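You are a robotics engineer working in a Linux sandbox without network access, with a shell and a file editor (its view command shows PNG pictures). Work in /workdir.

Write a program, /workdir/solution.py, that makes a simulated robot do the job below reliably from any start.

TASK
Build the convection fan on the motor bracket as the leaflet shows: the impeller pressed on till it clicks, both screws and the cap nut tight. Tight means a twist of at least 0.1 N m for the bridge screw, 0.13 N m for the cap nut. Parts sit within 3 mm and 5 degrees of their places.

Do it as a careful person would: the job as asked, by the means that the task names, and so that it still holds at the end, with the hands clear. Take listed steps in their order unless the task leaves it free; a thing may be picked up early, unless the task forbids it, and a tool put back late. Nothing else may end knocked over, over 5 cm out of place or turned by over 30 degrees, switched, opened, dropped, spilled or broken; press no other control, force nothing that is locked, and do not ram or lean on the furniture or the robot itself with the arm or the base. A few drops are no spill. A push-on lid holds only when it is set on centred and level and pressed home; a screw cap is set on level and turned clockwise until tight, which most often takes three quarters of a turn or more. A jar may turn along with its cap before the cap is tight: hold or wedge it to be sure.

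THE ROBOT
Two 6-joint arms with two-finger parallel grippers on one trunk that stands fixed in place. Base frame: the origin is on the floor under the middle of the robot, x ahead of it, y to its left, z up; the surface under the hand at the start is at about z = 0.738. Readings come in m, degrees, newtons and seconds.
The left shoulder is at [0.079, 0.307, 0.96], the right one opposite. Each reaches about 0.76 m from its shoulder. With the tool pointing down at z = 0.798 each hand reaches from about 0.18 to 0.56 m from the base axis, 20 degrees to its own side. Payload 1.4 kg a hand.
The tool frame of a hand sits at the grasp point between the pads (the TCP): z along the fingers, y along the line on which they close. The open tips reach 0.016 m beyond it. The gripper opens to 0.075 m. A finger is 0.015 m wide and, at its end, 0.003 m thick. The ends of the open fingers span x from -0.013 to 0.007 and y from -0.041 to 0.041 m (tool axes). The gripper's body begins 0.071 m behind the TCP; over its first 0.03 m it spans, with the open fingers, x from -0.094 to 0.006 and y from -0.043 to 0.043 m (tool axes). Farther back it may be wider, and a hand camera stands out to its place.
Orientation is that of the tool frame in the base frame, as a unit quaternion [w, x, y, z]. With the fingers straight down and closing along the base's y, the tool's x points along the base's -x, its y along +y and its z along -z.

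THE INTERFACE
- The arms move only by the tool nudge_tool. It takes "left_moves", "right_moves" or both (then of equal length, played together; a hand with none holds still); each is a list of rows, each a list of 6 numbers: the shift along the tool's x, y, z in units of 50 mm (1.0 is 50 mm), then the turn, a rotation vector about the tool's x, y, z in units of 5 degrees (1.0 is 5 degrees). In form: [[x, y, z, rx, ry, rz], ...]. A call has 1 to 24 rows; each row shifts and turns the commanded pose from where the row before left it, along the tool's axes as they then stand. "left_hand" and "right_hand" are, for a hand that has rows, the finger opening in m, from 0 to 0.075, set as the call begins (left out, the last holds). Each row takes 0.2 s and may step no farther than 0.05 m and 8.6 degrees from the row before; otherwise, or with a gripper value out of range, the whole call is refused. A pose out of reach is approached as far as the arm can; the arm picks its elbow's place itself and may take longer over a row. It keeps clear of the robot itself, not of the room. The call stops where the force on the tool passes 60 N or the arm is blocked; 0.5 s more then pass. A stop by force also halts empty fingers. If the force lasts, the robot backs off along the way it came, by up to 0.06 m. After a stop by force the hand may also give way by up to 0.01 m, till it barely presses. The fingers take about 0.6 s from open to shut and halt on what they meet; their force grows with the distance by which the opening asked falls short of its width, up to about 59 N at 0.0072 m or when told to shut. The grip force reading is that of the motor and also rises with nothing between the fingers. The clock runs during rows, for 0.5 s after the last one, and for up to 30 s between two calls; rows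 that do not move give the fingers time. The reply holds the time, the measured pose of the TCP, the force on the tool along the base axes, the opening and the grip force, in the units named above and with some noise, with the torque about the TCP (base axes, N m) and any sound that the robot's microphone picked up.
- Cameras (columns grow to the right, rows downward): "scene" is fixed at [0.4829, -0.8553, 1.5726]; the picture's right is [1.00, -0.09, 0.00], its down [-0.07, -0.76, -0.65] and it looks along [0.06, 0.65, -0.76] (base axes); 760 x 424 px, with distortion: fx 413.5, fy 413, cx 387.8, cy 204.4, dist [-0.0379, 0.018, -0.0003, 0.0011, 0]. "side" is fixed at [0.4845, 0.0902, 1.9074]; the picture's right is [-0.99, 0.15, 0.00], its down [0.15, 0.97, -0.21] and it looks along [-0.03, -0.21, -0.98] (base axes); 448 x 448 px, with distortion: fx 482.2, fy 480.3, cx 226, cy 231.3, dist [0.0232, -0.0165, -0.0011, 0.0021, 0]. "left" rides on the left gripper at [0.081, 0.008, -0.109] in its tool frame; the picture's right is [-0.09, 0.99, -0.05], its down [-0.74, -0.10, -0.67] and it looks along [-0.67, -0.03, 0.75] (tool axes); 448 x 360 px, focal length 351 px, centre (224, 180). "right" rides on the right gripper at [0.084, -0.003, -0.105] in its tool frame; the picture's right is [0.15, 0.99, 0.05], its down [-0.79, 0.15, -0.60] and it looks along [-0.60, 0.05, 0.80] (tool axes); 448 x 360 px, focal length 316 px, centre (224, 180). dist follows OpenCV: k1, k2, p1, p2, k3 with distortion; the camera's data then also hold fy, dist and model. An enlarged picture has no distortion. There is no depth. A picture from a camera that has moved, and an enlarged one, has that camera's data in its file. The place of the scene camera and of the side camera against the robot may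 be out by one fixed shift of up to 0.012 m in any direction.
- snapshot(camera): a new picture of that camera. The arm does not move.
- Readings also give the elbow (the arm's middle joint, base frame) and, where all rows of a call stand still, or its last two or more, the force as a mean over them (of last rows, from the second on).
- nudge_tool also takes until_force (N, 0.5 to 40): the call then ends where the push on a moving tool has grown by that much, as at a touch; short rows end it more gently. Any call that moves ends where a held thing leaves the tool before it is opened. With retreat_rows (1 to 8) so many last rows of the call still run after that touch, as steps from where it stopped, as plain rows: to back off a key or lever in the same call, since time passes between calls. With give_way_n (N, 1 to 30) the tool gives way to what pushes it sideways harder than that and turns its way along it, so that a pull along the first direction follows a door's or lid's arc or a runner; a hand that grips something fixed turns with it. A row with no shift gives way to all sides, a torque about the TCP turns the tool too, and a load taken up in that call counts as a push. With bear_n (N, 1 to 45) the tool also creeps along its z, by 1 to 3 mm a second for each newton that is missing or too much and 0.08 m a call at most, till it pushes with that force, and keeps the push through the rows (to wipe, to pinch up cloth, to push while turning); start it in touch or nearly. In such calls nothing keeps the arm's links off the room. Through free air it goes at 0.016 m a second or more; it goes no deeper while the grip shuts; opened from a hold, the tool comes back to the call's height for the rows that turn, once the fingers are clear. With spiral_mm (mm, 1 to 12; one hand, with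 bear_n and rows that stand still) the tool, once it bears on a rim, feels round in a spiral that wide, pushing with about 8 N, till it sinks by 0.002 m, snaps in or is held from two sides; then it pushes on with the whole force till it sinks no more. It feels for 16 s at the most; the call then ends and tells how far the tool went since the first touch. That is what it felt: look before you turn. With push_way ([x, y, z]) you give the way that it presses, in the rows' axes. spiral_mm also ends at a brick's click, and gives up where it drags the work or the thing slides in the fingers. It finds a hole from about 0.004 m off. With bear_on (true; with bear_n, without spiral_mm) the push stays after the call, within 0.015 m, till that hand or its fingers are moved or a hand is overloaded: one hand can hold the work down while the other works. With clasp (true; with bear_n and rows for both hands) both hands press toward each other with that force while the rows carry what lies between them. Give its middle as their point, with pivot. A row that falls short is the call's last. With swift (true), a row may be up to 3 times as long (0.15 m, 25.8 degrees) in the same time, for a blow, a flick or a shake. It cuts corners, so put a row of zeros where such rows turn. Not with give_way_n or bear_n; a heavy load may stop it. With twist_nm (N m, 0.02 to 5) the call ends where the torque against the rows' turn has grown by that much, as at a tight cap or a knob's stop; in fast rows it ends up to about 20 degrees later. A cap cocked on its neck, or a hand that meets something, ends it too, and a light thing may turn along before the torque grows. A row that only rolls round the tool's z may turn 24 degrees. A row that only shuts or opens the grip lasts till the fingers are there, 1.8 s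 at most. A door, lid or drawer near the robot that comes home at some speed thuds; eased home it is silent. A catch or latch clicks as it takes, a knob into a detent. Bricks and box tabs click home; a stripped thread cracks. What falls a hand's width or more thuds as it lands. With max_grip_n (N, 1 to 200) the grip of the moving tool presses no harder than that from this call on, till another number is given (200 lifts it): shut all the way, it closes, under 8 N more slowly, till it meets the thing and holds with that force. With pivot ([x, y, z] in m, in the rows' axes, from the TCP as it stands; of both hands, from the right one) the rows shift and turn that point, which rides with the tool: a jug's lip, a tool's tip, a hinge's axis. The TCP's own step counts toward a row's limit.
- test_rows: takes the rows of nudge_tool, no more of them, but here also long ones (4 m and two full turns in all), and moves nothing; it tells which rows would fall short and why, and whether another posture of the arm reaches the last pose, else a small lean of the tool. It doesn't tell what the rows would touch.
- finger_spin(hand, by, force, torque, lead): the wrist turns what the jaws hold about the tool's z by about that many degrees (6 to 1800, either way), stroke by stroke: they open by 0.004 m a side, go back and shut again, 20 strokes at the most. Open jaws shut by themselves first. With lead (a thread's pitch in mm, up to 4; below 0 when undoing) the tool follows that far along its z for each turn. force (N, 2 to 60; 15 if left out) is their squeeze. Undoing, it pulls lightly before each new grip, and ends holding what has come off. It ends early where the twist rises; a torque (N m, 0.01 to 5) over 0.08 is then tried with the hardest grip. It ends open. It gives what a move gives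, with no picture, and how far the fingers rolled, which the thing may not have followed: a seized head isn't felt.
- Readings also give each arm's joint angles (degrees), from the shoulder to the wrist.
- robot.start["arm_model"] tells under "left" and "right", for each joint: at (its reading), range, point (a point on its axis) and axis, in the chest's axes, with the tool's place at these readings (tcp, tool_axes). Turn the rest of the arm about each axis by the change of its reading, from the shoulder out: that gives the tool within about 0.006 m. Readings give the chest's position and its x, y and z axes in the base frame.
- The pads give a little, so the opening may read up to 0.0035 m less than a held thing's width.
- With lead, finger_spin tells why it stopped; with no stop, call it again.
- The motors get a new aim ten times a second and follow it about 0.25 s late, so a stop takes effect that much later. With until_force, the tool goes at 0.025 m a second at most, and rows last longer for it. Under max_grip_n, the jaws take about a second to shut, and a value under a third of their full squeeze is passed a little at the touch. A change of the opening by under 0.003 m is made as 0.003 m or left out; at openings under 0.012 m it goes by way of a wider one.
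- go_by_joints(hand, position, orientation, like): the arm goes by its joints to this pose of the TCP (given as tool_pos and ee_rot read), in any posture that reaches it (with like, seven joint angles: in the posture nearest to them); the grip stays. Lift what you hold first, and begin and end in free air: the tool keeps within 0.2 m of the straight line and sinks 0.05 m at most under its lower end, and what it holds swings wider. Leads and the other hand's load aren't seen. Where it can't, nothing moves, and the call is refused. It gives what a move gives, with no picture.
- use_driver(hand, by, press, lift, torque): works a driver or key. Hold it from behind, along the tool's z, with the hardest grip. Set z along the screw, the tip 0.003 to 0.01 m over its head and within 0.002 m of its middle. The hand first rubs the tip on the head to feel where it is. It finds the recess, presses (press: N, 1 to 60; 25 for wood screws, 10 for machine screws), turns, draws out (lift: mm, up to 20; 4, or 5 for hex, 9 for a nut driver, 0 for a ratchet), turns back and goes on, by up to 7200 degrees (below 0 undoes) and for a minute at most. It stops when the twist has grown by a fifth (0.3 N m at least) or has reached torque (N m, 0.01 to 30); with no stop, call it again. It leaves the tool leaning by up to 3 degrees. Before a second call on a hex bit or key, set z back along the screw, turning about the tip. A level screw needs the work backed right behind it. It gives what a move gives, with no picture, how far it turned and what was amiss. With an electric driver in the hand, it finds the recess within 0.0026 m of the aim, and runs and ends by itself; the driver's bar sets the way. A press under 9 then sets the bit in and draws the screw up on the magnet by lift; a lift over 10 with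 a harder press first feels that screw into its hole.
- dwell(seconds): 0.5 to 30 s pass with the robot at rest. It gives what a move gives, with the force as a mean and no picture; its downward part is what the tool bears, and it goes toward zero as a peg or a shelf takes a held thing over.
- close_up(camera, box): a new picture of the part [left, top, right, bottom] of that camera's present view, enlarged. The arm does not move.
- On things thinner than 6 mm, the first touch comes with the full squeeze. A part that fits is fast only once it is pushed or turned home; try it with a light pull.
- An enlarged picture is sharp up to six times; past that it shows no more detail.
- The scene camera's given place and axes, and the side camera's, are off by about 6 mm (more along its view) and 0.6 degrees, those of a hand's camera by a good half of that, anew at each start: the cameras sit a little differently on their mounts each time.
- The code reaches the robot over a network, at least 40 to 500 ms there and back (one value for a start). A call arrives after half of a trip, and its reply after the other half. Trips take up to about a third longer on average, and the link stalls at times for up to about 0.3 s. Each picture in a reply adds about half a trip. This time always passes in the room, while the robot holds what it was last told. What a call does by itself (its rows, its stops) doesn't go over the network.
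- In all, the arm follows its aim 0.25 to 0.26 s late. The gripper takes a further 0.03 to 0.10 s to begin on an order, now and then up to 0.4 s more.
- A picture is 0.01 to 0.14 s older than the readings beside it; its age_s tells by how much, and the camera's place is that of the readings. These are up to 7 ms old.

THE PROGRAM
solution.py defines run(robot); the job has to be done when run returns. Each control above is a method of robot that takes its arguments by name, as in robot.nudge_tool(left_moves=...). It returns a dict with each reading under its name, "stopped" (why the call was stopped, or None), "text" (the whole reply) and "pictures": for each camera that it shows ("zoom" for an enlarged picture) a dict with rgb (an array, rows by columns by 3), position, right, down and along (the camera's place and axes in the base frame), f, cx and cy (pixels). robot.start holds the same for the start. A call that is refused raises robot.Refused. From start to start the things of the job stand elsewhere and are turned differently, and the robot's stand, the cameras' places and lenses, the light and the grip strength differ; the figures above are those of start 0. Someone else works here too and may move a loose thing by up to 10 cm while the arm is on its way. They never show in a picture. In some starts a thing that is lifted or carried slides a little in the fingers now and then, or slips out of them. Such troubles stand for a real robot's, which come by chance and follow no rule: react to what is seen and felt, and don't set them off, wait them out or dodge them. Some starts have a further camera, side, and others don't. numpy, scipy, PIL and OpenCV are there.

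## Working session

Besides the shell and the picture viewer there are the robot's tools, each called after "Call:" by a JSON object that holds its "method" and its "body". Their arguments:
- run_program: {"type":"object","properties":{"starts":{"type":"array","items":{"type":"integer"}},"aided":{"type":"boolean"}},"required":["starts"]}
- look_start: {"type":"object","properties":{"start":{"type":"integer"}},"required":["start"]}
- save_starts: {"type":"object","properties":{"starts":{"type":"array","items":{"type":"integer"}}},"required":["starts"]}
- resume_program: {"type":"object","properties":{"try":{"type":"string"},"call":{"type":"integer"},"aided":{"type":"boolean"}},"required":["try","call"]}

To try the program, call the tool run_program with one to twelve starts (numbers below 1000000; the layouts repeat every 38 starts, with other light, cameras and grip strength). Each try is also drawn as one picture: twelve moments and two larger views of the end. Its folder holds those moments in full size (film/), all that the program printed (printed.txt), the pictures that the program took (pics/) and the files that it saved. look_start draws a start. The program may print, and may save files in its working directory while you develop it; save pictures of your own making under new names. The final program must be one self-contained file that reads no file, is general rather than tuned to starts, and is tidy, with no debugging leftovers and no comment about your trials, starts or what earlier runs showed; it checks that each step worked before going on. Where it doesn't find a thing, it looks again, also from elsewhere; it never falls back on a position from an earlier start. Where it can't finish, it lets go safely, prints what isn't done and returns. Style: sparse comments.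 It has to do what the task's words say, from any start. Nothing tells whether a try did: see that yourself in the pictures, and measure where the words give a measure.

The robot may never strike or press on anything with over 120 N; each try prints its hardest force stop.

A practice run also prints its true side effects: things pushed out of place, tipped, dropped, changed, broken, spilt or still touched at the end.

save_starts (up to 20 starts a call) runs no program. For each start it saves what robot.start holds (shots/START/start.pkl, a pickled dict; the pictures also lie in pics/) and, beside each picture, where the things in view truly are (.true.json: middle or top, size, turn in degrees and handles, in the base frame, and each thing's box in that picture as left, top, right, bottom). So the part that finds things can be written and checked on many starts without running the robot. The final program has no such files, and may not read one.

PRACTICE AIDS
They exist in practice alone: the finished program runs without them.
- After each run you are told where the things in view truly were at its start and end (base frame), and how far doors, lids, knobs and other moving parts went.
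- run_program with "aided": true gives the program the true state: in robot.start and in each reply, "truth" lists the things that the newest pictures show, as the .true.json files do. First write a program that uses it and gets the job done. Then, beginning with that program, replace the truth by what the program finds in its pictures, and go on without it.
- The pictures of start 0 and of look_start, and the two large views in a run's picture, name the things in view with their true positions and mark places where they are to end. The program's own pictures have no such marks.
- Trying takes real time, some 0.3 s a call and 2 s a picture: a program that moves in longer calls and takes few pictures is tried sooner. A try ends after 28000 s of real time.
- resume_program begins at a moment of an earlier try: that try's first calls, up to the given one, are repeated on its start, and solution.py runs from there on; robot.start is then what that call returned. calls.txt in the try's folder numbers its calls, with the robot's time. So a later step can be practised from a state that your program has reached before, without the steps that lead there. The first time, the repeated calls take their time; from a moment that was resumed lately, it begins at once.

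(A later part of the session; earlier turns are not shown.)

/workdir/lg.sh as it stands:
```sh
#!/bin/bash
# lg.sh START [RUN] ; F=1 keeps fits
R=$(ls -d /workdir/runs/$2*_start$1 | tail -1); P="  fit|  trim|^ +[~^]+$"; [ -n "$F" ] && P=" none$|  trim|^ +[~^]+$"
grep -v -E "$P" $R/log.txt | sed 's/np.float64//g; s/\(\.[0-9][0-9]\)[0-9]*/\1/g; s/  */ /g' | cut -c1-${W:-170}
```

Call:
{"method": "run_program", "body": {"starts": [103,104,105,106,107,108,109,110,111,112,113,139], "aided": false}}

```text
start 103: the program ran to its end; ended at 2181 s after 1287 calls; force stops 0; side effects: none; picture: runs/053_start103/film.png
truly, at the start (base frame, m): motor bracket middle [0.518, 0.086, 0.769], turned 179.0 degrees; long spacer middle [0.31, 0.425, 0.748], turned -34.0 degrees; short spacer middle [0.522, -0.021, 0.746], turned 78.0 degrees; long spacer middle [0.346, -0.224, 0.748], turned -102.0 degrees; short spacer middle [0.629, -0.027, 0.746], turned -168.0 degrees; motor rotor middle [0.385, 0.13, 0.8], turned -127.0 degrees; motor stator middle [0.428, 0.25, 0.755], turned 172.0 degrees; thrust bush middle [0.319, 0.117, 0.746], turned -175.0 degrees; bearing bridge middle [0.345, -0.089, 0.745], turned -38.0 degrees; cooling disc middle [0.498, -0.124, 0.746], turned 124.0 degrees; shaft collar middle [0.602, -0.095, 0.746], turned 50.0 degrees; fiber washer middle [0.474, -0.027, 0.755], turned 114.0 degrees; bridge screw middle [0.53, 0.418, 0.745], turned 127.0 degrees; bridge screw middle [0.319, 0.21, 0.745], turned 33.0 degrees; fan impeller middle [0.584, -0.279, 0.749], turned 116.0 degrees; cap nut middle [0.307, 0.043, 0.749], turned 80.0 degrees
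truly, at the end (base frame, m): motor bracket middle [0.372, -0.05, 0.769], turned 129.0 degrees; short spacer middle [0.387, -0.07, 0.789], turned 158.0 degrees; short spacer middle [0.355, -0.029, 0.789], turned 120.0 degrees; motor rotor middle [0.372, -0.05, 0.807], turned -175.0 degrees; motor stator middle [0.363, -0.037, 0.778], turned 128.0 degrees; thrust bush middle [0.372, -0.05, 0.789], turned 111.0 degrees; bearing bridge middle [0.373, -0.05, 0.799], turned 128.0 degrees; cooling disc middle [0.372, -0.05, 0.819], turned 109.0 degrees; shaft collar middle [0.372, -0.05, 0.831], turned 28.0 degrees; fiber washer middle [0.372, -0.05, 0.854], turned 161.0 degrees; bridge screw middle [0.356, -0.029, 0.8], turned -34.0 degrees; fan impeller middle [0.372, -0.05, 0.847], turned 22.0 degrees; cap nut middle [0.372, -0.05, 0.865], turned -69.0 degrees; screw block middle [0.407, 0.465, 0.749], turned -39.0 degrees; return box lid flap middle [0.41, 0.705, 0.742], turned to 0.0 degrees (shut 90.0, open 0.0); return box right lid wing middle [0.298, 0.787, 0.742], turned to 0.0 degrees (shut 90.0, open 0.0)
truly, parts that move: return box lid flap turns from 90 (shut) to 0 (open) degrees: 0 at the start, 0 to 0 on the way, 0 at the end; return box right lid wing turns from 90 (shut) to 0 (open) degrees: 0 at the start, 0 to 0 on the way, 0 at the end
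The screw is turned home, with a twist of 0.49 N m.
Trying again: the left arm was stopped in row 10 (left hand): the held thing left the tool.
Trying again: the screw is not where it should be.
The screw is turned home, with a twist of 0.41 N m.
Trying again: the impeller has moved.
The nut is turned home, with a twist of 0.24 N m.
The fan is built.

start 104: the program ran to its end; ended at 1603 s after 774 calls; force stops 0; side effects: none; picture: runs/053_start104/film.png
truly, at the start (base frame, m): motor bracket middle [0.62, 0.01, 0.76], turned 109.0 degrees; long spacer middle [0.442, -0.153, 0.739], turned -87.0 degrees; short spacer middle [0.419, -0.08, 0.737], turned 99.0 degrees; long spacer middle [0.436, -0.11, 0.739], turned 148.0 degrees; short spacer middle [0.416, -0.172, 0.737], turned -152.0 degrees; motor rotor middle [0.377, 0.183, 0.791], turned -59.0 degrees; motor stator middle [0.49, 0.148, 0.746], turned 41.0 degrees; thrust bush middle [0.507, -0.03, 0.736], turned 148.0 degrees; bearing bridge middle [0.394, 0.321, 0.736], turned -60.0 degrees; cooling disc middle [0.471, 0.025, 0.737], turned 168.0 degrees; shaft collar middle [0.504, -0.068, 0.737], turned 170.0 degrees; fiber washer middle [0.505, -0.127, 0.745], turned -102.0 degrees; bridge screw middle [0.771, 0.228, 0.735], turned -23.0 degrees; bridge screw middle [0.459, 0.219, 0.735], turned -175.0 degrees; fan impeller middle [0.58, -0.277, 0.74], turned -39.0 degrees; cap nut middle [0.709, -0.09, 0.74], turned -55.0 degrees
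truly, at the end (base frame, m): motor bracket middle [0.421, 0.105, 0.76], turned 52.0 degrees; long spacer middle [0.405, 0.085, 0.746], turned -29.0 degrees; short spacer middle [0.438, 0.126, 0.78], turned 104.0 degrees; long spacer middle [0.437, 0.126, 0.746], turned 164.0 degrees; short spacer middle [0.405, 0.085, 0.779], turned -124.0 degrees; motor rotor middle [0.421, 0.105, 0.798], turned -82.0 degrees; motor stator middle [0.431, 0.118, 0.768], turned 52.0 degrees; thrust bush middle [0.421, 0.106, 0.779], turned 166.0 degrees; bearing bridge middle [0.422, 0.105, 0.79], turned 53.0 degrees; cooling disc middle [0.461, 0.47, 0.737], turned -120.0 degrees; shaft collar middle [0.504, -0.068, 0.737], turned 170.0 degrees; fiber washer middle [0.505, -0.127, 0.745], turned -102.0 degrees; bridge screw middle [0.76, 0.303, 0.735], turned 160.0 degrees; bridge screw middle [0.405, 0.085, 0.79], turned -123.0 degrees; fan impeller middle [0.58, -0.277, 0.74], turned -39.0 degrees; cap nut middle [0.709, -0.09, 0.74], turned -55.0 degrees
Trying again: the disc is not where it should be.
Trying again: the short spacer does not go on.
The screw is turned home, with a twist of 0.37 N m.
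Trying again: the screw cannot be taken where it lies.
Trying again: the screw cannot be taken where it lies.
Trying again: the screw cannot be taken where it lies.
Trying again: the screw cannot be taken where it lies.
Trying again: the screw cannot be taken where it lies.
Trying again: the screw cannot be taken where it lies.
Trying again: the screw cannot be taken where it lies.
Trying again: the screw cannot be taken where it lies.
Stopped: the screw cannot be taken where it lies. Not done: screw, disc, collar, impeller, washer, nut

start 105: the program ran to its end; ended at 3241 s after 2050 calls; force stops 1, the hardest at 61 N; side effects: none; picture: runs/053_start105/film.png
truly, at the start (base frame, m): motor bracket middle [0.467, -0.05, 0.776], turned -99.0 degrees; long spacer middle [0.4, 0.339, 0.755], turned 36.0 degrees; short spacer middle [0.548, -0.142, 0.753], turned -37.0 degrees; long spacer middle [0.243, -0.385, 0.755], turned 119.0 degrees; short spacer middle [0.294, -0.238, 0.753], turned 82.0 degrees; motor rotor middle [0.6, -0.099, 0.807], turned 67.0 degrees; motor stator middle [0.42, 0.19, 0.762], turned -77.0 degrees; thrust bush middle [0.367, -0.071, 0.753], turned 128.0 degrees; bearing bridge middle [0.362, 0.019, 0.752], turned 49.0 degrees; cooling disc middle [0.383, -0.17, 0.753], turned -26.0 degrees; shaft collar middle [0.285, -0.173, 0.753], turned -33.0 degrees; fiber washer middle [0.615, 0.024, 0.762], turned -124.0 degrees; bridge screw middle [0.617, -0.025, 0.752], turned 73.0 degrees; bridge screw middle [0.661, 0.158, 0.752], turned -47.0 degrees; fan impeller middle [0.596, -0.342, 0.756], turned 93.0 degrees; cap nut middle [0.32, -0.101, 0.756], turned -96.0 degrees
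truly, at the end (base frame, m): motor bracket middle [0.348, 0.031, 0.776], turned -131.0 degrees; long spacer middle [0.332, 0.011, 0.762], turned -93.0 degrees; short spacer middle [0.332, 0.012, 0.796], turned -11.0 degrees; long spacer middle [0.366, 0.05, 0.762], turned -113.0 degrees; motor rotor middle [0.348, 0.031, 0.814], turned 62.0 degrees; motor stator middle [0.338, 0.019, 0.785], turned -131.0 degrees; thrust bush middle [0.348, 0.031, 0.796], turned 92.0 degrees; bearing bridge middle [0.349, 0.031, 0.806], turned 48.0 degrees; cooling disc middle [0.348, 0.031, 0.826], turned -26.0 degrees; shaft collar middle [0.349, 0.031, 0.838], turned -119.0 degrees; fiber washer middle [0.348, 0.032, 0.861], turned 161.0 degrees; bridge screw middle [0.331, 0.011, 0.807], turned 81.0 degrees; fan impeller middle [0.348, 0.031, 0.854], turned -87.0 degrees; cap nut middle [0.348, 0.031, 0.872], turned -163.0 degrees; cross screwdriver middle [0.449, -0.694, 0.853], turned 137.0 degrees; burnt element middle [0.296, -0.742, 0.762], turned -54.0 degrees
Trying again: the long spacer is not where it should be.
Trying again: the long spacer does not go on.
Trying again: the screw is not where it should be.
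The screw is turned home, with a twist of 0.23 N m.
The screw is turned home, with a twist of 0.41 N m.
Trying again: the right arm was stopped in row 2 (right hand): the force on the tool passed its limit at 61 N (the readings are from after the stop).
Trying again: the nut has moved.
Trying again: the nut is not tight yet.
The nut is turned home, with a twist of 0.21 N m.
The fan is built.

start 106: the program ran to its end; ended at 2193 s after 1340 calls; force stops 0; side effects: none; picture: runs/053_start106/film.png
truly, at the start (base frame, m): motor bracket middle [0.521, -0.027, 0.764], turned -5.0 degrees; long spacer middle [0.548, 0.154, 0.743], turned 142.0 degrees; short spacer middle [0.548, -0.195, 0.741], turned -176.0 degrees; long spacer middle [0.51, -0.157, 0.743], turned -110.0 degrees; short spacer middle [0.415, -0.237, 0.741], turned -84.0 degrees; motor rotor middle [0.313, 0.136, 0.794], turned -122.0 degrees; motor stator middle [0.407, 0.208, 0.749], turned -172.0 degrees; thrust bush middle [0.312, 0.262, 0.74], turned -92.0 degrees; bearing bridge middle [0.377, -0.084, 0.739], turned 124.0 degrees; cooling disc middle [0.381, -0.162, 0.741], turned 9.0 degrees; shaft collar middle [0.389, -0.308, 0.741], turned 20.0 degrees; fiber washer middle [0.623, -0.171, 0.751], turned -105.0 degrees; bridge screw middle [0.389, 0.248, 0.739], turned -133.0 degrees; bridge screw middle [0.381, 0.098, 0.739], turned 51.0 degrees; fan impeller middle [0.549, -0.344, 0.744], turned -39.0 degrees; cap nut middle [0.482, -0.22, 0.743], turned 160.0 degrees
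truly, at the end (base frame, m): motor bracket middle [0.4, -0.064, 0.764], turned -55.0 degrees; long spacer middle [0.386, -0.042, 0.75], turned 132.0 degrees; short spacer middle [0.415, -0.085, 0.783], turned 0.0 degrees; long spacer middle [0.415, -0.085, 0.75], turned -155.0 degrees; short spacer middle [0.386, -0.042, 0.783], turned -34.0 degrees; motor rotor middle [0.4, -0.064, 0.801], turned -164.0 degrees; motor stator middle [0.409, -0.077, 0.772], turned -56.0 degrees; thrust bush middle [0.4, -0.064, 0.783], turned -125.0 degrees; bearing bridge middle [0.4, -0.064, 0.794], turned 125.0 degrees; cooling disc middle [0.4, -0.064, 0.814], turned -15.0 degrees; shaft collar middle [0.4, -0.064, 0.826], turned 39.0 degrees; fiber washer middle [0.4, -0.064, 0.848], turned -106.0 degrees; bridge screw middle [0.386, -0.042, 0.794], turned 108.0 degrees; bridge screw middle [0.415, -0.085, 0.794], turned 170.0 degrees; fan impeller middle [0.4, -0.064, 0.841], turned 7.0 degrees; cap nut middle [0.4, -0.064, 0.859], turned 141.0 degrees
Trying again: the left arm was stopped in row 9 (left hand): the held thing left the tool.
Trying again: the rotor has slid in the fingers.
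The screw is turned home, with a twist of 0.53 N m.
The screw is turned home, with a twist of 0.61 N m.
Trying again: the disc is not where it should be.
Trying again: the impeller has moved.
The nut is turned home, with a twist of 0.22 N m.
The fan is built.

start 107: the program ran to its end; ended at 2185 s after 1236 calls; force stops 0; side effects: none; picture: runs/053_start107/film.png
truly, at the start (base frame, m): motor bracket middle [0.509, -0.004, 0.772], turned 170.0 degrees; long spacer middle [0.319, -0.108, 0.751], turned -20.0 degrees; short spacer middle [0.338, -0.032, 0.749], turned 6.0 degrees; long spacer middle [0.298, -0.07, 0.751], turned -131.0 degrees; short spacer middle [0.407, -0.163, 0.749], turned -172.0 degrees; motor rotor middle [0.319, 0.182, 0.803], turned -38.0 degrees; motor stator middle [0.33, 0.12, 0.758], turned 30.0 degrees; thrust bush middle [0.464, 0.352, 0.748], turned 148.0 degrees; bearing bridge middle [0.27, 0.212, 0.748], turned -99.0 degrees; cooling disc middle [0.468, -0.229, 0.749], turned -73.0 degrees; shaft collar middle [0.478, -0.298, 0.749], turned 120.0 degrees; fiber washer middle [0.613, -0.175, 0.758], turned 89.0 degrees; bridge screw middle [0.355, 0.069, 0.747], turned 76.0 degrees; fan impeller middle [0.608, -0.31, 0.752], turned -156.0 degrees; cap nut middle [0.512, -0.152, 0.752], turned -72.0 degrees; electric cross screwdriver middle [0.49, 0.25, 0.902], turned -75.0 degrees
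truly, at the end (base frame, m): motor bracket middle [0.358, -0.026, 0.772], turned 132.0 degrees; short spacer middle [0.375, -0.045, 0.792], turned -47.0 degrees; long spacer middle [0.376, -0.046, 0.758], turned -129.0 degrees; short spacer middle [0.341, -0.006, 0.792], turned 121.0 degrees; motor rotor middle [0.359, -0.026, 0.81], turned -84.0 degrees; motor stator middle [0.348, -0.014, 0.78], turned 131.0 degrees; thrust bush middle [0.359, -0.026, 0.791], turned 56.0 degrees; bearing bridge middle [0.359, -0.026, 0.802], turned -49.0 degrees; cooling disc middle [0.359, -0.026, 0.822], turned -75.0 degrees; shaft collar middle [0.359, -0.026, 0.834], turned 116.0 degrees; fiber washer middle [0.359, -0.026, 0.856], turned 86.0 degrees; bridge screw middle [0.341, -0.006, 0.802], turned 123.0 degrees; bridge screw middle [0.375, -0.045, 0.802], turned -53.0 degrees; fan impeller middle [0.359, -0.026, 0.849], turned -86.0 degrees; cap nut middle [0.359, -0.026, 0.867], turned -86.0 degrees; return box lid flap middle [0.346, 0.581, 0.745], turned to 0.0 degrees (shut 90.0, open 0.0)
truly, parts that move: return box lid flap turns from 90 (shut) to 0 (open) degrees: 0 at the start, 0 to 0 on the way, 0 at the end; way bar (green end pushed in: it drives in; red: o slides from -5 (shut) to 5 (open) mm: 5 at the start, 5 to 5 on the way, 5 at the end
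Trying again: the bridge is not where it should be.
Trying again: the fingers find nothing to turn.
The screw is turned home, with a twist of 0.06 N m.
The screw is turned home, with a twist of 0.11 N m.
Trying again: the impeller has moved.
The nut is turned home, with a twist of 0.23 N m.
The fan is built.

start 108: the program ran to its end; ended at 2093 s after 1186 calls; force stops 0; side effects: none; picture: runs/053_start108/film.png
truly, at the start (base frame, m): motor bracket middle [0.484, 0.083, 0.774], turned -136.0 degrees; long spacer middle [0.443, -0.196, 0.753], turned -22.0 degrees; short spacer middle [0.415, -0.372, 0.751], turned 161.0 degrees; long spacer middle [0.33, 0.08, 0.753], turned 174.0 degrees; short spacer middle [0.382, 0.136, 0.751], turned 106.0 degrees; motor rotor middle [0.477, 0.213, 0.805], turned 153.0 degrees; motor stator middle [0.325, 0.498, 0.76], turned -137.0 degrees; thrust bush middle [0.41, -0.318, 0.75], turned -32.0 degrees; bearing bridge middle [0.333, 0.001, 0.75], turned 60.0 degrees; cooling disc middle [0.367, -0.198, 0.751], turned -107.0 degrees; shaft collar middle [0.29, 0.132, 0.751], turned 14.0 degrees; fiber washer middle [0.523, -0.056, 0.76], turned 91.0 degrees; bridge screw middle [0.371, 0.22, 0.749], turned 167.0 degrees; bridge screw middle [0.44, 0.322, 0.749], turned 59.0 degrees; fan impeller middle [0.577, -0.201, 0.754], turned -103.0 degrees; cap nut middle [0.401, -0.12, 0.754], turned -16.0 degrees
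truly, at the end (base frame, m): motor bracket middle [0.333, -0.036, 0.774], turned 118.0 degrees; long spacer middle [0.321, -0.013, 0.76], turned 59.0 degrees; short spacer middle [0.345, -0.058, 0.794], turned 178.0 degrees; long spacer middle [0.346, -0.059, 0.76], turned 156.0 degrees; short spacer middle [0.321, -0.012, 0.794], turned 72.0 degrees; motor rotor middle [0.333, -0.036, 0.812], turned 78.0 degrees; motor stator middle [0.326, -0.022, 0.782], turned 118.0 degrees; thrust bush middle [0.334, -0.035, 0.793], turned -28.0 degrees; bearing bridge middle [0.334, -0.036, 0.804], turned 118.0 degrees; cooling disc middle [0.333, -0.035, 0.824], turned -147.0 degrees; shaft collar middle [0.333, -0.035, 0.836], turned -30.0 degrees; fiber washer middle [0.333, -0.035, 0.859], turned 85.0 degrees; bridge screw middle [0.345, -0.059, 0.804], turned 13.0 degrees; bridge screw middle [0.321, -0.013, 0.804], turned 8.0 degrees; fan impeller middle [0.333, -0.036, 0.852], turned 20.0 degrees; cap nut middle [0.333, -0.036, 0.869], turned 34.0 degrees
Trying again: the left arm was stopped in row 1 (left hand): the held thing left the tool.
Trying again: the stator is not where it should be.
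The screw is turned home, with a twist of 0.25 N m.
Trying again: the screw is not where it should be.
The screw is turned home, with a twist of 0.23 N m.
Trying again: the fan is not in sight.
The nut is turned home, with a twist of 0.28 N m.
The fan is built.

start 109: the program ran to its end; ended at 2052 s after 1291 calls; force stops 0; side effects: none; picture: runs/053_start109/film.png
truly, at the start (base frame, m): motor bracket middle [0.56, 0.15, 0.768], turned -92.0 degrees; long spacer middle [0.443, -0.174, 0.747], turned -3.0 degrees; short spacer middle [0.518, 0.444, 0.745], turned 70.0 degrees; long spacer middle [0.647, 0.252, 0.747], turned -108.0 degrees; short spacer middle [0.669, 0.075, 0.745], turned -163.0 degrees; motor rotor middle [0.387, 0.308, 0.798], turned 83.0 degrees; motor stator middle [0.444, 0.342, 0.753], turned 107.0 degrees; thrust bush middle [0.648, 0.183, 0.744], turned -111.0 degrees; bearing bridge middle [0.312, 0.289, 0.743], turned 87.0 degrees; cooling disc middle [0.444, -0.225, 0.745], turned 62.0 degrees; shaft collar middle [0.69, 0.142, 0.745], turned -95.0 degrees; fiber washer middle [0.626, 0.029, 0.755], turned -63.0 degrees; bridge screw middle [0.346, 0.529, 0.743], turned 25.0 degrees; bridge screw middle [0.35, 0.355, 0.743], turned -47.0 degrees; fan impeller middle [0.586, -0.105, 0.748], turned -131.0 degrees; cap nut middle [0.378, 0.093, 0.747], turned -177.0 degrees
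truly, at the end (base frame, m): motor bracket middle [0.406, 0.1, 0.768], turned -120.0 degrees; long spacer middle [0.419, 0.122, 0.754], turned 40.0 degrees; short spacer middle [0.419, 0.122, 0.787], turned -40.0 degrees; long spacer middle [0.393, 0.078, 0.754], turned 162.0 degrees; short spacer middle [0.393, 0.078, 0.787], turned -88.0 degrees; motor rotor middle [0.406, 0.1, 0.805], turned 26.0 degrees; motor stator middle [0.399, 0.086, 0.776], turned -119.0 degrees; thrust bush middle [0.406, 0.1, 0.787], turned -156.0 degrees; bearing bridge middle [0.406, 0.101, 0.798], turned -121.0 degrees; cooling disc middle [0.406, 0.1, 0.818], turned 176.0 degrees; shaft collar middle [0.406, 0.1, 0.83], turned -128.0 degrees; fiber washer middle [0.406, 0.101, 0.852], turned -88.0 degrees; fan impeller middle [0.406, 0.1, 0.845], turned -126.0 degrees; cap nut middle [0.406, 0.1, 0.863], turned 180.0 degrees; screw block middle [0.374, 0.475, 0.748], turned -25.0 degrees; electric cross screwdriver middle [0.557, 0.537, 0.898], turned -83.0 degrees
The screw is turned home, with a twist of 0.44 N m.
The screw is turned home, with a twist of 0.44 N m.
The nut is turned home, with a twist of 0.23 N m.
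The fan is built.

start 110: the program ran to its end; ended at 2079 s after 1204 calls; force stops 0; side effects: none; picture: runs/053_start110/film.png
truly, at the start (base frame, m): motor bracket middle [0.531, -0.062, 0.768], turned -79.0 degrees; long spacer middle [0.467, 0.198, 0.747], turned 61.0 degrees; short spacer middle [0.266, -0.35, 0.745], turned 69.0 degrees; long spacer middle [0.702, 0.086, 0.747], turned -166.0 degrees; short spacer middle [0.531, -0.27, 0.745], turned 50.0 degrees; motor rotor middle [0.379, 0.324, 0.798], turned -145.0 degrees; motor stator middle [0.609, 0.374, 0.753], turned -17.0 degrees; thrust bush middle [0.291, -0.165, 0.744], turned 147.0 degrees; bearing bridge middle [0.537, 0.103, 0.743], turned -114.0 degrees; cooling disc middle [0.358, -0.243, 0.745], turned 98.0 degrees; shaft collar middle [0.34, 0.076, 0.745], turned -94.0 degrees; fiber washer middle [0.333, -0.019, 0.753], turned -113.0 degrees; bridge screw middle [0.347, 0.142, 0.743], turned -140.0 degrees; bridge screw middle [0.377, -0.034, 0.743], turned 172.0 degrees; fan impeller middle [0.456, -0.379, 0.748], turned 100.0 degrees; cap nut middle [0.358, -0.128, 0.747], turned -4.0 degrees
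truly, at the end (base frame, m): motor bracket middle [0.41, 0.088, 0.768], turned -121.0 degrees; long spacer middle [0.424, 0.11, 0.754], turned -27.0 degrees; short spacer middle [0.396, 0.066, 0.787], turned 177.0 degrees; long spacer middle [0.397, 0.065, 0.753], turned 140.0 degrees; short spacer middle [0.423, 0.11, 0.787], turned 94.0 degrees; motor rotor middle [0.41, 0.088, 0.805], turned 138.0 degrees; motor stator middle [0.401, 0.074, 0.776], turned -121.0 degrees; thrust bush middle [0.41, 0.088, 0.787], turned -177.0 degrees; bearing bridge middle [0.41, 0.089, 0.797], turned 58.0 degrees; cooling disc middle [0.41, 0.088, 0.817], turned 107.0 degrees; shaft collar middle [0.41, 0.088, 0.829], turned -124.0 degrees; fiber washer middle [0.41, 0.088, 0.852], turned -139.0 degrees; bridge screw middle [0.423, 0.11, 0.798], turned -165.0 degrees; bridge screw middle [0.397, 0.066, 0.798], turned 20.0 degrees; fan impeller middle [0.41, 0.088, 0.845], turned 19.0 degrees; cap nut middle [0.41, 0.088, 0.863], turned -101.0 degrees
The screw is turned home, with a twist of 0.17 N m.
The screw is turned home, with a twist of 0.25 N m.
The nut is turned home, with a twist of 0.24 N m.
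The fan is built.

start 111: the program ran to its end; ended at 2143 s after 1270 calls; force stops 1, the hardest at 60 N; side effects: none; picture: runs/053_start111/film.png
truly, at the start (base frame, m): motor bracket middle [0.542, -0.117, 0.765], turned 87.0 degrees; long spacer middle [0.536, 0.121, 0.744], turned 99.0 degrees; short spacer middle [0.467, -0.264, 0.742], turned -146.0 degrees; long spacer middle [0.411, 0.063, 0.744], turned -168.0 degrees; short spacer middle [0.68, -0.103, 0.742], turned 136.0 degrees; motor rotor middle [0.663, -0.265, 0.796], turned -45.0 degrees; motor stator middle [0.512, 0.008, 0.751], turned 179.0 degrees; thrust bush middle [0.458, -0.124, 0.742], turned 75.0 degrees; bearing bridge middle [0.452, 0.104, 0.741], turned 97.0 degrees; cooling disc middle [0.466, -0.425, 0.742], turned -108.0 degrees; shaft collar middle [0.42, -0.301, 0.742], turned -107.0 degrees; fiber washer middle [0.482, -0.339, 0.751], turned 50.0 degrees; bridge screw middle [0.45, 0.236, 0.741], turned 90.0 degrees; bridge screw middle [0.439, -0.086, 0.741], turned -64.0 degrees; fan impeller middle [0.604, -0.449, 0.745], turned 147.0 degrees; cap nut middle [0.392, -0.461, 0.745], turned -48.0 degrees
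truly, at the end (base frame, m): motor bracket middle [0.399, -0.182, 0.765], turned 110.0 degrees; long spacer middle [0.391, -0.158, 0.751], turned 58.0 degrees; short spacer middle [0.408, -0.205, 0.785], turned -170.0 degrees; long spacer middle [0.407, -0.207, 0.751], turned 85.0 degrees; short spacer middle [0.39, -0.157, 0.785], turned -135.0 degrees; motor rotor middle [0.399, -0.182, 0.803], turned -56.0 degrees; motor stator middle [0.394, -0.166, 0.774], turned 110.0 degrees; thrust bush middle [0.399, -0.182, 0.785], turned 63.0 degrees; bearing bridge middle [0.4, -0.182, 0.795], turned 109.0 degrees; cooling disc middle [0.399, -0.182, 0.815], turned -90.0 degrees; shaft collar middle [0.399, -0.181, 0.827], turned -108.0 degrees; fiber washer middle [0.399, -0.181, 0.85], turned 3.0 degrees; bridge screw middle [0.39, -0.157, 0.796], turned -172.0 degrees; bridge screw middle [0.408, -0.206, 0.796], turned -138.0 degrees; fan impeller middle [0.399, -0.182, 0.843], turned 41.0 degrees; cap nut middle [0.399, -0.182, 0.861], turned -15.0 degrees
Trying again: the long spacer has moved.
Trying again: the long spacer has moved.
Trying again: the long spacer has moved.
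Trying again: the short spacer has slid in the fingers.
Trying again: the right arm was stopped in row 3 (right hand): the force on the tool passed its limit at 60 N (the readings are from after the stop).
The screw is turned home, with a twist of 0.15 N m.
The screw is turned home, with a twist of 0.17 N m.
The nut is turned home, with a twist of 0.25 N m.
The fan is built.

start 112: the program ran to its end; ended at 2724 s after 1233 calls; force stops 0; side effects: none; picture: runs/053_start112/film.png
truly, at the start (base frame, m): motor bracket middle [0.564, 0.02, 0.766], turned -57.0 degrees; long spacer middle [0.434, -0.038, 0.745], turned 138.0 degrees; short spacer middle [0.414, 0.004, 0.743], turned -74.0 degrees; long spacer middle [0.405, -0.183, 0.745], turned -148.0 degrees; short spacer middle [0.416, -0.069, 0.743], turned 26.0 degrees; motor rotor middle [0.427, 0.079, 0.796], turned -152.0 degrees; motor stator middle [0.517, 0.232, 0.751], turned -169.0 degrees; thrust bush middle [0.606, 0.307, 0.742], turned -66.0 degrees; bearing bridge middle [0.408, 0.204, 0.741], turned -87.0 degrees; cooling disc middle [0.458, -0.312, 0.743], turned -112.0 degrees; shaft collar middle [0.706, -0.051, 0.743], turned -138.0 degrees; fiber washer middle [0.54, -0.132, 0.751], turned -105.0 degrees; bridge screw middle [0.393, 0.263, 0.741], turned -123.0 degrees; bridge screw middle [0.543, 0.14, 0.741], turned 127.0 degrees; fan impeller middle [0.62, -0.257, 0.746], turned -32.0 degrees; cap nut middle [0.398, 0.403, 0.745], turned -72.0 degrees
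truly, at the end (base frame, m): motor bracket middle [0.433, 0.108, 0.766], turned -107.0 degrees; long spacer middle [0.441, 0.132, 0.752], turned 96.0 degrees; short spacer middle [0.441, 0.132, 0.785], turned -29.0 degrees; long spacer middle [0.426, 0.082, 0.752], turned -119.0 degrees; short spacer middle [0.425, 0.083, 0.785], turned 139.0 degrees; motor rotor middle [0.433, 0.108, 0.803], turned -161.0 degrees; motor stator middle [0.428, 0.093, 0.774], turned -109.0 degrees; thrust bush middle [0.433, 0.109, 0.785], turned -113.0 degrees; bearing bridge middle [0.433, 0.109, 0.796], turned -108.0 degrees; cooling disc middle [0.433, 0.108, 0.816], turned -71.0 degrees; shaft collar middle [0.433, 0.108, 0.828], turned -162.0 degrees; fiber washer middle [0.433, 0.109, 0.85], turned -161.0 degrees; bridge screw middle [0.425, 0.083, 0.796], turned -45.0 degrees; bridge screw middle [0.441, 0.133, 0.796], turned 95.0 degrees; fan impeller middle [0.433, 0.108, 0.843], turned 80.0 degrees; cap nut middle [0.433, 0.108, 0.861], turned -160.0 degrees
Trying again: the long spacer has moved.
Trying again: the stator is not where it should be.
The screw is turned home, with a twist of 0.31 N m.
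The screw is turned home, with a twist of 0.26 N m.
The nut is turned home, with a twist of 0.27 N m.
The fan is built.

start 113: the program ran to its end; ended at 1969 s after 1179 calls; force stops 0; side effects: none; picture: runs/053_start113/film.png
truly, at the start (base frame, m): motor bracket middle [0.57, 0.084, 0.764], turned 79.0 degrees; long spacer middle [0.543, 0.337, 0.743], turned -13.0 degrees; short spacer middle [0.41, -0.034, 0.741], turned 26.0 degrees; long spacer middle [0.602, -0.027, 0.743], turned -102.0 degrees; short spacer middle [0.456, 0.257, 0.741], turned 89.0 degrees; motor rotor middle [0.494, 0.418, 0.795], turned -159.0 degrees; motor stator middle [0.36, 0.329, 0.75], turned -100.0 degrees; thrust bush middle [0.339, 0.051, 0.741], turned -107.0 degrees; bearing bridge middle [0.431, -0.28, 0.74], turned -46.0 degrees; cooling disc middle [0.339, 0.236, 0.741], turned 41.0 degrees; shaft collar middle [0.355, -0.052, 0.741], turned -123.0 degrees; fiber washer middle [0.432, 0.037, 0.751], turned -74.0 degrees; bridge screw middle [0.509, 0.229, 0.739], turned -140.0 degrees; bridge screw middle [0.469, 0.219, 0.74], turned -43.0 degrees; fan impeller middle [0.605, -0.218, 0.744], turned -107.0 degrees; cap nut middle [0.427, 0.163, 0.744], turned 98.0 degrees
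truly, at the end (base frame, m): motor bracket middle [0.395, 0.144, 0.764], turned 55.0 degrees; long spacer middle [0.38, 0.122, 0.75], turned 18.0 degrees; short spacer middle [0.411, 0.164, 0.784], turned 66.0 degrees; long spacer middle [0.41, 0.165, 0.75], turned -67.0 degrees; short spacer middle [0.381, 0.123, 0.784], turned 25.0 degrees; motor rotor middle [0.395, 0.143, 0.802], turned 67.0 degrees; motor stator middle [0.405, 0.157, 0.772], turned 55.0 degrees; thrust bush middle [0.395, 0.143, 0.784], turned -121.0 degrees; bearing bridge middle [0.395, 0.143, 0.794], turned 55.0 degrees; cooling disc middle [0.395, 0.143, 0.814], turned -7.0 degrees; shaft collar middle [0.395, 0.143, 0.826], turned -102.0 degrees; fiber washer middle [0.395, 0.143, 0.849], turned -75.0 degrees; bridge screw middle [0.38, 0.122, 0.795], turned -139.0 degrees; bridge screw middle [0.41, 0.165, 0.795], turned 56.0 degrees; fan impeller middle [0.395, 0.143, 0.842], turned -83.0 degrees; cap nut middle [0.395, 0.143, 0.859], turned 66.0 degrees
Trying again: the long spacer is not where it should be.
The screw is turned home, with a twist of 0.53 N m.
The screw is turned home, with a twist of 0.66 N m.
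The nut is turned home, with a twist of 0.23 N m.
The fan is built.

start 139: the program ran to its end; ended at 2142 s after 1202 calls; force stops 0; side effects: none; picture: runs/053_start139/film.png
truly, at the start (base frame, m): motor bracket middle [0.482, -0.01, 0.767], turned -21.0 degrees; long spacer middle [0.348, -0.256, 0.746], turned -146.0 degrees; short spacer middle [0.38, 0.024, 0.744], turned -53.0 degrees; long spacer middle [0.311, 0.015, 0.746], turned -150.0 degrees; short spacer middle [0.623, -0.141, 0.744], turned -27.0 degrees; motor rotor middle [0.468, 0.324, 0.797], turned 93.0 degrees; motor stator middle [0.343, 0.204, 0.752], turned 14.0 degrees; thrust bush middle [0.327, 0.33, 0.743], turned 78.0 degrees; bearing bridge middle [0.452, -0.278, 0.742], turned -81.0 degrees; cooling disc middle [0.46, -0.152, 0.744], turned 86.0 degrees; shaft collar middle [0.453, 0.255, 0.744], turned -147.0 degrees; fiber washer middle [0.577, -0.136, 0.753], turned 104.0 degrees; bridge screw middle [0.483, 0.461, 0.742], turned -7.0 degrees; bridge screw middle [0.283, 0.257, 0.742], turned -139.0 degrees; fan impeller middle [0.587, -0.325, 0.747], turned -100.0 degrees; cap nut middle [0.336, -0.102, 0.746], turned -2.0 degrees
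truly, at the end (base frame, m): motor bracket middle [0.353, 0.026, 0.767], turned 46.0 degrees; long spacer middle [0.335, 0.008, 0.752], turned -106.0 degrees; short spacer middle [0.335, 0.008, 0.786], turned -102.0 degrees; long spacer middle [0.37, 0.046, 0.752], turned -110.0 degrees; short spacer middle [0.372, 0.045, 0.786], turned 9.0 degrees; motor rotor middle [0.353, 0.026, 0.804], turned 76.0 degrees; motor stator middle [0.364, 0.038, 0.775], turned 46.0 degrees; thrust bush middle [0.352, 0.026, 0.786], turned -7.0 degrees; bearing bridge middle [0.353, 0.025, 0.796], turned 46.0 degrees; cooling disc middle [0.353, 0.026, 0.816], turned 101.0 degrees; shaft collar middle [0.353, 0.026, 0.828], turned 150.0 degrees; fiber washer middle [0.353, 0.025, 0.851], turned 121.0 degrees; fan impeller middle [0.353, 0.025, 0.844], turned 23.0 degrees; cap nut middle [0.353, 0.025, 0.862], turned 23.0 degrees; screw block middle [0.372, 0.382, 0.747], turned -55.0 degrees; return box lid flap middle [0.396, 0.655, 0.739], turned to 0.0 degrees (shut 90.0, open 0.0)
truly, parts that move: return box lid flap turns from 90 (shut) to 0 (open) degrees: 0 at the start, 0 to 0 on the way, 0 at the end
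The screw is turned home, with a twist of 0.14 N m.
The screw is turned home, with a twist of 0.19 N m.
Trying again: the nut is not where it should be.
The nut is turned home, with a twist of 0.31 N m.
The fan is built.
```

```bash
cd /workdir && cp solution.py final_053.py; cat dev/tq.py; cat dev/spun.py; python3 dev/tq.py 048 049 050 2>&1 | cut -c1-200 | head -120
```

```text
import re,sys,glob
for f in sorted(glob.glob(f'/workdir/runs/{sys.argv[1]}_start*/log.txt')):
    cur=None; p=0
    for l in open(f):
        if 'TIGHTEN' in l: cur=[];last=None;tot=0
        elif cur is not None and ' stroke ' in l:
            m=re.search(r'stroke (\w+) (-?\d+) ([-\d.]+) \[.*?\] ([\d.]+) ([-\d.]+) T(?:\(.*? y(-?\d+))?',l)
            y=m[6] and int(m[6]); d=None if y is None or last is None else (last-y+20)%360-20; last=y
            cur.append(f"{'' if m[1]=='True' else '!'}{m[3]}:{float(m[5]):.2f}/{d}"); st=m[2]
        elif cur is not None and ' prove ' in l: cur[-1]+=' p%.2f'%float(l.split()[2]) if len(sys.argv)>2 else ''; p=float(l.split()[2])
        elif cur is not None and re.match(r'#\d+ (tight|TROUBLE)',l):
            print(f.split('_start')[1].split('/')[0],l.split()[1:4],' '.join(cur[-7:]), 'P%.2f'%p if '!' in ''.join(cur[-3:]) else ''); cur=None
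import sys,glob,re,numpy as np
for run in sys.argv[1:]:
  for f in sorted(glob.glob(f'/workdir/runs/{run}_start*/log.txt')):
    eps=[]
    for l in open(f):
        w=l.split()
        if len(w)<2: continue
        if w[1]=='TIGHTEN': eps.append([])
        elif w[1]=='stroke' and eps:
            m=re.search(r'\[\(\[([-\d]+), ([-\d]+), \d+\], ([-\d.]+), \d+\)\]$',l.replace('np.float64(','').strip())
            if m: eps[-1].append(list(map(float,m.groups())))
    print(f.split('/')[3],' | '.join(f'{np.hypot(*(np.subtract(v[-1],v[0])[:2])):.0f}mm {(v[-1][2]-v[0][2]+180)%360-180:.0f}' for v in eps if v))
47 ['tight', 'True', 'True'] 3.92:0.07/78 4.13:0.02/79 4.33:0.06/78 4.54:0.04/78 4.74:0.11/77 !4.95:0.22/71 !5.15:0.22/37 P0.00
47 ['tight', 'True', 'True'] 4.31:0.06/86 4.54:0.09/86 4.76:0.07/86 4.99:0.18/75 5.21:0.10/33 5.44:0.17/10 !5.67:0.22/1 P0.00
47 ['tight', 'True', 'True'] 2.95:0.03/190 3.45:0.01/190 3.94:0.03/188 4.44:0.04/191 4.93:0.02/189 5.42:0.04/189 !5.72:0.36/114 p0.18 p0.25 P0.25
50 ['TROUBLE', 'the', 'left'] 1.84:0.09/80 2.04:0.09/77 2.25:0.07/77 2.45:0.05/79 2.66:0.05/78 2.86:0.06/78 3.07:0.07/78 
50 ['tight', 'True', 'True'] 4.63:0.11/45 4.74:0.12/43 4.86:0.17/41 !4.98:0.22/32 !5.1:0.22/39 5.21:0.07/20 !5.33:0.18/1 P0.00
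50 ['tight', 'True', 'True'] 3.81:0.07/86 4.04:0.07/87 4.26:0.05/85 4.48:0.04/87 4.71:0.10/82 !4.93:0.22/54 !5.15:0.22/37 P0.00
50 ['tight', 'True', 'True'] 3.42:0.01/190 3.9:0.06/190 4.4:0.04/192 4.88:0.04/189 !4.91:0.01/11 p0.02 p0.04 p0.06 p0.01 p-0.01 p-0.01 p0.02 p0.01 p0.05 p0.01 p0.03 p0.02 5.4:0.09/236 !5.51:0.29/45 p0
51 ['tight', 'True', 'True'] 4.09:0.11/86 4.31:0.09/87 4.54:0.06/86 4.77:0.18/83 4.99:0.12/59 5.22:0.14/39 5.45:0.18/2 
51 ['tight', 'True', 'True'] 4.05:0.07/78 4.26:0.05/79 4.46:0.07/83 4.66:0.07/79 !4.86:0.19/57 !5.06:0.24/45 !5.26:0.23/1 P0.00
51 ['tight', 'True', 'True'] 2.93:0.03/191 3.42:-0.01/191 3.91:0.01/190 4.4:0.06/189 4.89:0.07/192 5.38:0.04/188 !5.61:0.32/91 p0.18 p0.29 P0.29
55 ['tight', 'True', 'True'] 4.25:0.08/70 4.44:0.08/70 4.62:0.08/69 4.81:0.10/68 !4.99:0.19/66 5.17:0.16/36 !5.35:0.22/13 P0.00
55 ['tight', 'True', 'True'] 4.95:0.16/77 5.17:0.08/52 5.39:0.08/1 5.62:0.12/0 5.84:0.11/1 6.06:0.14/1 6.28:0.10/1 
55 ['tight', 'True', 'True'] 2.95:0.05/235 3.44:0.01/188 3.93:0.05/189 !3.94:0.01/5 p0.02 p-0.04 p0.01 p-0.02 p-0.01 p0.03 p-0.02 p0.02 p0.03 p-0.02 p0.03 p-0.01 4.43:0.00/236 4.92:0.03/191 !5.41:0.23
56 ['tight', 'True', 'True'] !4.18:0.24/61 4.34:0.05/62 4.5:0.07/63 4.66:0.09/62 !4.82:0.20/60 !4.97:0.42/57 !5.13:0.39/46 P0.00
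56 ['tight', 'True', 'True'] 4.33:0.02/63 4.48:0.02/61 4.64:0.07/62 4.79:0.14/61 !4.94:0.29/60 !5.09:0.35/35 !5.24:0.42/23 P0.00
56 ['tight', 'True', 'True'] 2.6:0.06/237 3.09:0.04/190 3.57:0.06/189 4.06:0.03/190 4.54:0.05/190 5.03:0.06/190 !5.44:0.32/164 p0.23 P0.23
57 ['TROUBLE', 'the', 'right']  
57 ['TROUBLE', 'the', 'right']  
57 ['TROUBLE', 'the', 'right']  
57 ['tight', 'True', 'True'] !5.21:0.20/6 !5.33:0.20/3 5.45:0.10/4 5.57:0.12/2 5.68:0.11/2 5.8:0.07/1 5.92:0.18/2 
57 ['tight', 'True', 'True'] 3.84:0.07/86 4.07:0.06/87 4.29:0.09/86 4.52:0.02/90 4.75:0.12/90 !4.97:0.23/51 !5.19:0.27/34 P0.00
57 ['tight', 'True', 'True'] 3.76:0.02/135 4.1:0.04/133 4.44:0.07/133 4.78:0.00/134 5.12:0.04/134 5.46:0.02/133 !5.55:0.19/36 p0.25 P0.25
59 ['tight', 'True', 'True'] 3.71:0.06/94 3.96:0.03/94 4.21:0.04/94 4.46:0.10/95 4.7:0.08/92 4.94:0.18/91 !5.19:0.25/34 P0.00
59 ['tight', 'True', 'True'] 4.23:0.14/71 4.42:0.03/71 4.6:0.07/70 4.79:0.06/71 !4.97:0.21/69 !5.15:0.28/43 !5.34:0.23/18 P0.00
59 ['tight', 'True', 'True'] 2.96:0.06/190 3.45:0.03/190 3.94:0.01/189 4.44:0.04/189 4.93:0.04/190 5.42:0.05/191 !5.66:0.21/91 p0.11 p0.16 p0.18 p0.18 p0.26 P0.26
61 ['tight', 'True', 'True'] 3.72:0.04/94 3.96:0.07/93 4.21:0.11/95 4.46:0.05/93 4.71:0.12/94 !4.95:0.25/92 5.2:0.17/67 P0.00
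61 ['tight', 'True', 'True'] 4.25:0.02/71 4.44:0.03/71 4.62:0.03/70 4.8:0.10/70 !4.99:0.19/67 !5.17:0.35/42 !5.35:0.20/13 P0.00
61 ['tight', 'True', 'True'] 3.93:0.04/193 4.42:0.00/190 4.92:-0.02/190 !4.97:0.09/23 p0.04 p0.02 p0.05 p0.02 p0.03 p0.01 p0.01 p0.02 p0.02 p0.02 p0.02 p0.01 !4.99:0.04/53 p0.05 p0.02 p0.01 p0.02 p0.0
63 ['tight', 'True', 'True'] 4.09:0.08/64 4.25:0.13/61 4.4:0.10/62 !4.55:0.29/59 4.71:0.18/62 !4.86:0.36/58 !5.01:0.43/37 P0.00
63 ['tight', 'True', 'True'] 4.41:0.03/63 4.57:0.01/62 4.74:0.09/62 4.9:0.09/61 !5.07:0.21/60 !5.23:0.35/53 !5.39:0.43/20 P0.00
63 ['tight', 'True', 'True'] 3.69:0.00/140 4.05:0.02/141 4.42:0.01/142 4.79:0.03/141 5.16:0.02/143 5.53:0.04/142 !5.77:0.23/93 p0.07 p0.17 p0.17 p0.29 P0.29
64 ['tight', 'True', 'True'] 4.09:0.13/62 4.24:0.07/62 4.4:0.06/62 4.56:0.08/62 !4.72:0.22/61 !4.87:0.29/59 !5.02:0.47/54 P0.00
64 ['tight', 'True', 'True'] 4.31:0.18/63 4.48:0.05/62 4.65:0.10/63 4.81:0.06/62 4.98:0.16/61 !5.14:0.31/59 !5.3:0.46/35 P0.00
64 ['tight', 'True', 'True'] 3.66:0.05/143 4.02:0.02/142 4.38:0.02/141 4.75:0.07/142 5.11:0.01/142 5.48:0.04/142 !5.72:0.37/92 p0.18 p0.24 P0.24
```

```bash
cd /workdir && ls -d runs/*_start28 runs/*_start66; for s in 28 66; do ./lg.sh $s | grep -i "screw" | grep "PLAN\|halfway\|PICK\|DRAW\|draw\|prepare\|TROUBLE\|FOUND" | cut -c1-170 | head -12; done; awk '/    def draw\(/,/^class Spinner/' final.py; grep -n "def poke" -A8 final.py
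```

```text
runs/041_start28
runs/043_start28
runs/044_start66
#172 prepare screw [14.0, 14.0]
#172 DRAW screw left [-10. 53. 60.] [ 9.24 -16.01 -8. ] [-23.64 40.95 0. ] 11.26 [([461, 224, 735], -105.0, 76)]
#185 prepare screw [14.0, 14.0]
#185 DRAW screw left [ 30. 56. -60.] [21.45 5.75 -8. ] [-46.73 -12.52 0. ] 11.64 [([756, 260, 735], 149.0, 76), ([461, 224, 735], -105.0, 76)]
#198 prepare screw [14.0, 14.0]
#198 DRAW screw left [ 30. 50. -30.] [18.38 0. -8. ] [-46.34 -0. 0. ] 5.79 [([723, 262, 735], 158.0, 76), ([461, 224, 735], -105.0, 76)]
#208 prepare screw [(2.19), (2.19)]
#28 FOUND screw [770.22 216.32 738.73] 0.2 None [([766, 225, 735], -8.0, 76), ([459, 221, 735], -91.0, 76)]
#29 FOUND screw [462.4 214.33 738.7 ] 0.2 None [([766, 225, 735], -8.0, 76), ([459, 221, 735], -91.0, 76)]
#148 prepare screw [14.0, 14.0]
#148 DRAW screw left [-10. 50. 60.] [-0. 0. 0.] [-24.75 24.75 0. ] 14.03 [([766, 225, 735], -8.0, 76), ([459, 221, 735], -91.0, 76)]
#159 prepare screw [14.0, 14.0]
#159 DRAW screw left [ 10. 53. -30.] [-0. -0. 0.] [-35. -0. 0.] 13.49 [([763, 225, 735], -12.0, 76), ([459, 221, 735], -91.0, 76)]
#172 prepare screw [14.0, 14.0]
#172 DRAW screw left [-20. 53. 60.] [18.58 0. -8. ] [-47.29 -0. 0. ] 9.68 [([761, 226, 735], -15.0, 76), ([459, 221, 735], -91.0, 76)]
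#178 prepare screw [14.0, 14.0]
#178 DRAW screw left [ 10. 53. -30.] [-0. -0. 0.] [-35. -0. 0.] 13.16 [([761, 226, 735], -15.0, 76), ([459, 221, 735], -91.0, 76)]
#194 prepare screw [14.0, 14.0]
#194 DRAW screw left [ 10. 53. -30.] [-0. 0. 0.] [-33.81 9.06 0. ] 13.09 [([761, 226, 735], -15.0, 76), ([459, 221, 735], -91.0, 76)]
    def draw(self, thing, brush):
        """Slides a part that no hand can take toward a handier place, with fingertips behind it. Tells if it could.

        The map errs on the safe side, so the fingers may brush what it shows within some distance of the part."""
        spaces, points = {arm: Space(self, arm, [thing]) for arm in self.arms}, thing.points()
        others = cKDTree(Space(self, self.arms[0], [thing] + [rest for rest in self.things if (
            rest.kind, thing.kind) == ('rest', 'washer')]).points[:, :2])
        offsets = points - thing.place(thing.middle)
        rise = offsets[norm(offsets[:, :2], axis=1) < 0.012, 2].max()
        for space in spaces.values():
            space.points = space.points[cKDTree(points[:, :2]).query(space.points[:, :2])[0] > brush]

        def at(arm, slant, contact, shift=0.0):
            return pose(shift + np.zeros(3)) @ poke(arm, thing.place(thing.middle) + UP * rise + contact, *slant)

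        def room(shift):
            return min(others.query((points + shift)[:, :2])[0].min(), self.inland(thing.place(thing.middle) + shift))

        def stroke(way, tilt, aside):
            gap, depth = (3 + 7 * np.tan(abs(tilt))) * MM, min((4 if headstand(thing) else 8) * MM, np.ptp(points[:, 2]) - 2 * MM)
            return np.cross(UP, way) * aside - way * ((-offsets @ way).max() + gap) - UP * depth, way * (0.035 + gap)

        def cost(way):
            arm, slant, contact, shift = way
            return (40 * abs(norm((thing.place() + shift - arm.base)[:2]) - 0.38) + 30 * max(0.04 - room(shift), 0)
                    + slant[1] ** 2 + 600 * abs(np.cross(contact, shift)[2]) / norm(shift)
                    + sum(spaces[arm].cost(at(*way[:3], end), 0, 8 * MM) for end in (0, shift, UP * 0.03)))
        slants = itertools.product(np.arange(-60, 61, 10) * DEG, [*TILTS, 60 * DEG], np.arange(-90, 91, 30) * DEG)
        stances = sorted(itertools.product(self.arms, slants),
                         key=lambda stance: spaces[stance[0]].cost(at(*stance, 0), 0, 8 * MM) + stance[1][1] ** 2)[:50]
        ways = [(arm, slant, *stroke(way, slant[1], aside * MM)) for way in [rot(UP * turn)[0] for turn in TURNS]
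                if min(room(way * k * 9 * MM) for k in (1, 2, 3, 4)) >= min(room(0 * way), 4 * MM) - brush
                for arm, slant in stances for aside in (-5, 0, 5)]
        best = min(ways, key=cost, default=None)
        if best is None or cost(best) == np.inf or rise > 0.02:
            return False
        arm, way, shift = best[0], best[:3], best[3]
        self.travel(arm, at(*way, UP * 0.03), SHUT)
        if not self.look(arm, thing, thing.doubt(deviations(6, 0, 0, 6), pivot=thing.middle), np.pi):
            self.examine(None, thing)
            self.travel(arm, at(*way, UP * 0.03), SHUT)
        arm.relax()
        arm.go(at(*way, UP * 4 * MM), 5 * MM)
        arm.trim(TIP, apply(at(*way, UP * 4 * MM), TIP), MM, tries=3)
        arm.go(at(*way, -UP * MM), 2 * MM, free=False)
        arm.go(at(*way, shift), 3 * MM, free=False, push=0.5)
        thing.fix(self.top, pose(0.5 * shift) @ thing.pose())
        thing.loosen(thing.doubt(deviations(6, 0.3, 0.1, 3), pivot=thing.middle))
        self.withdraw(arm)
        self.examine(arm, thing, 11)
        return True


def plumb(point, turn):
    """The tool's pose with the fingers straight down and their tips at a point."""
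    return pose(point, hand_axes(turn)) @ pose(-TIP)


class Spinner:
1514:def poke(arm, point, askew, tilt, roll):
1515-    """The tool's pose with its shut fingertips resting on a point."""
1516-    T = pose(point, hand_axes(bearing(point - arm.base) + askew, tilt) @ rot(UP * roll)) @ pose(-TIP)
1517-    return pose(UP * (point[2] - tips(T, SHUT))) @ T
1518-
1519-
1520-class Hands(Bench):
1521-    """Takes things, carries them and sets them down."""
1522-
```

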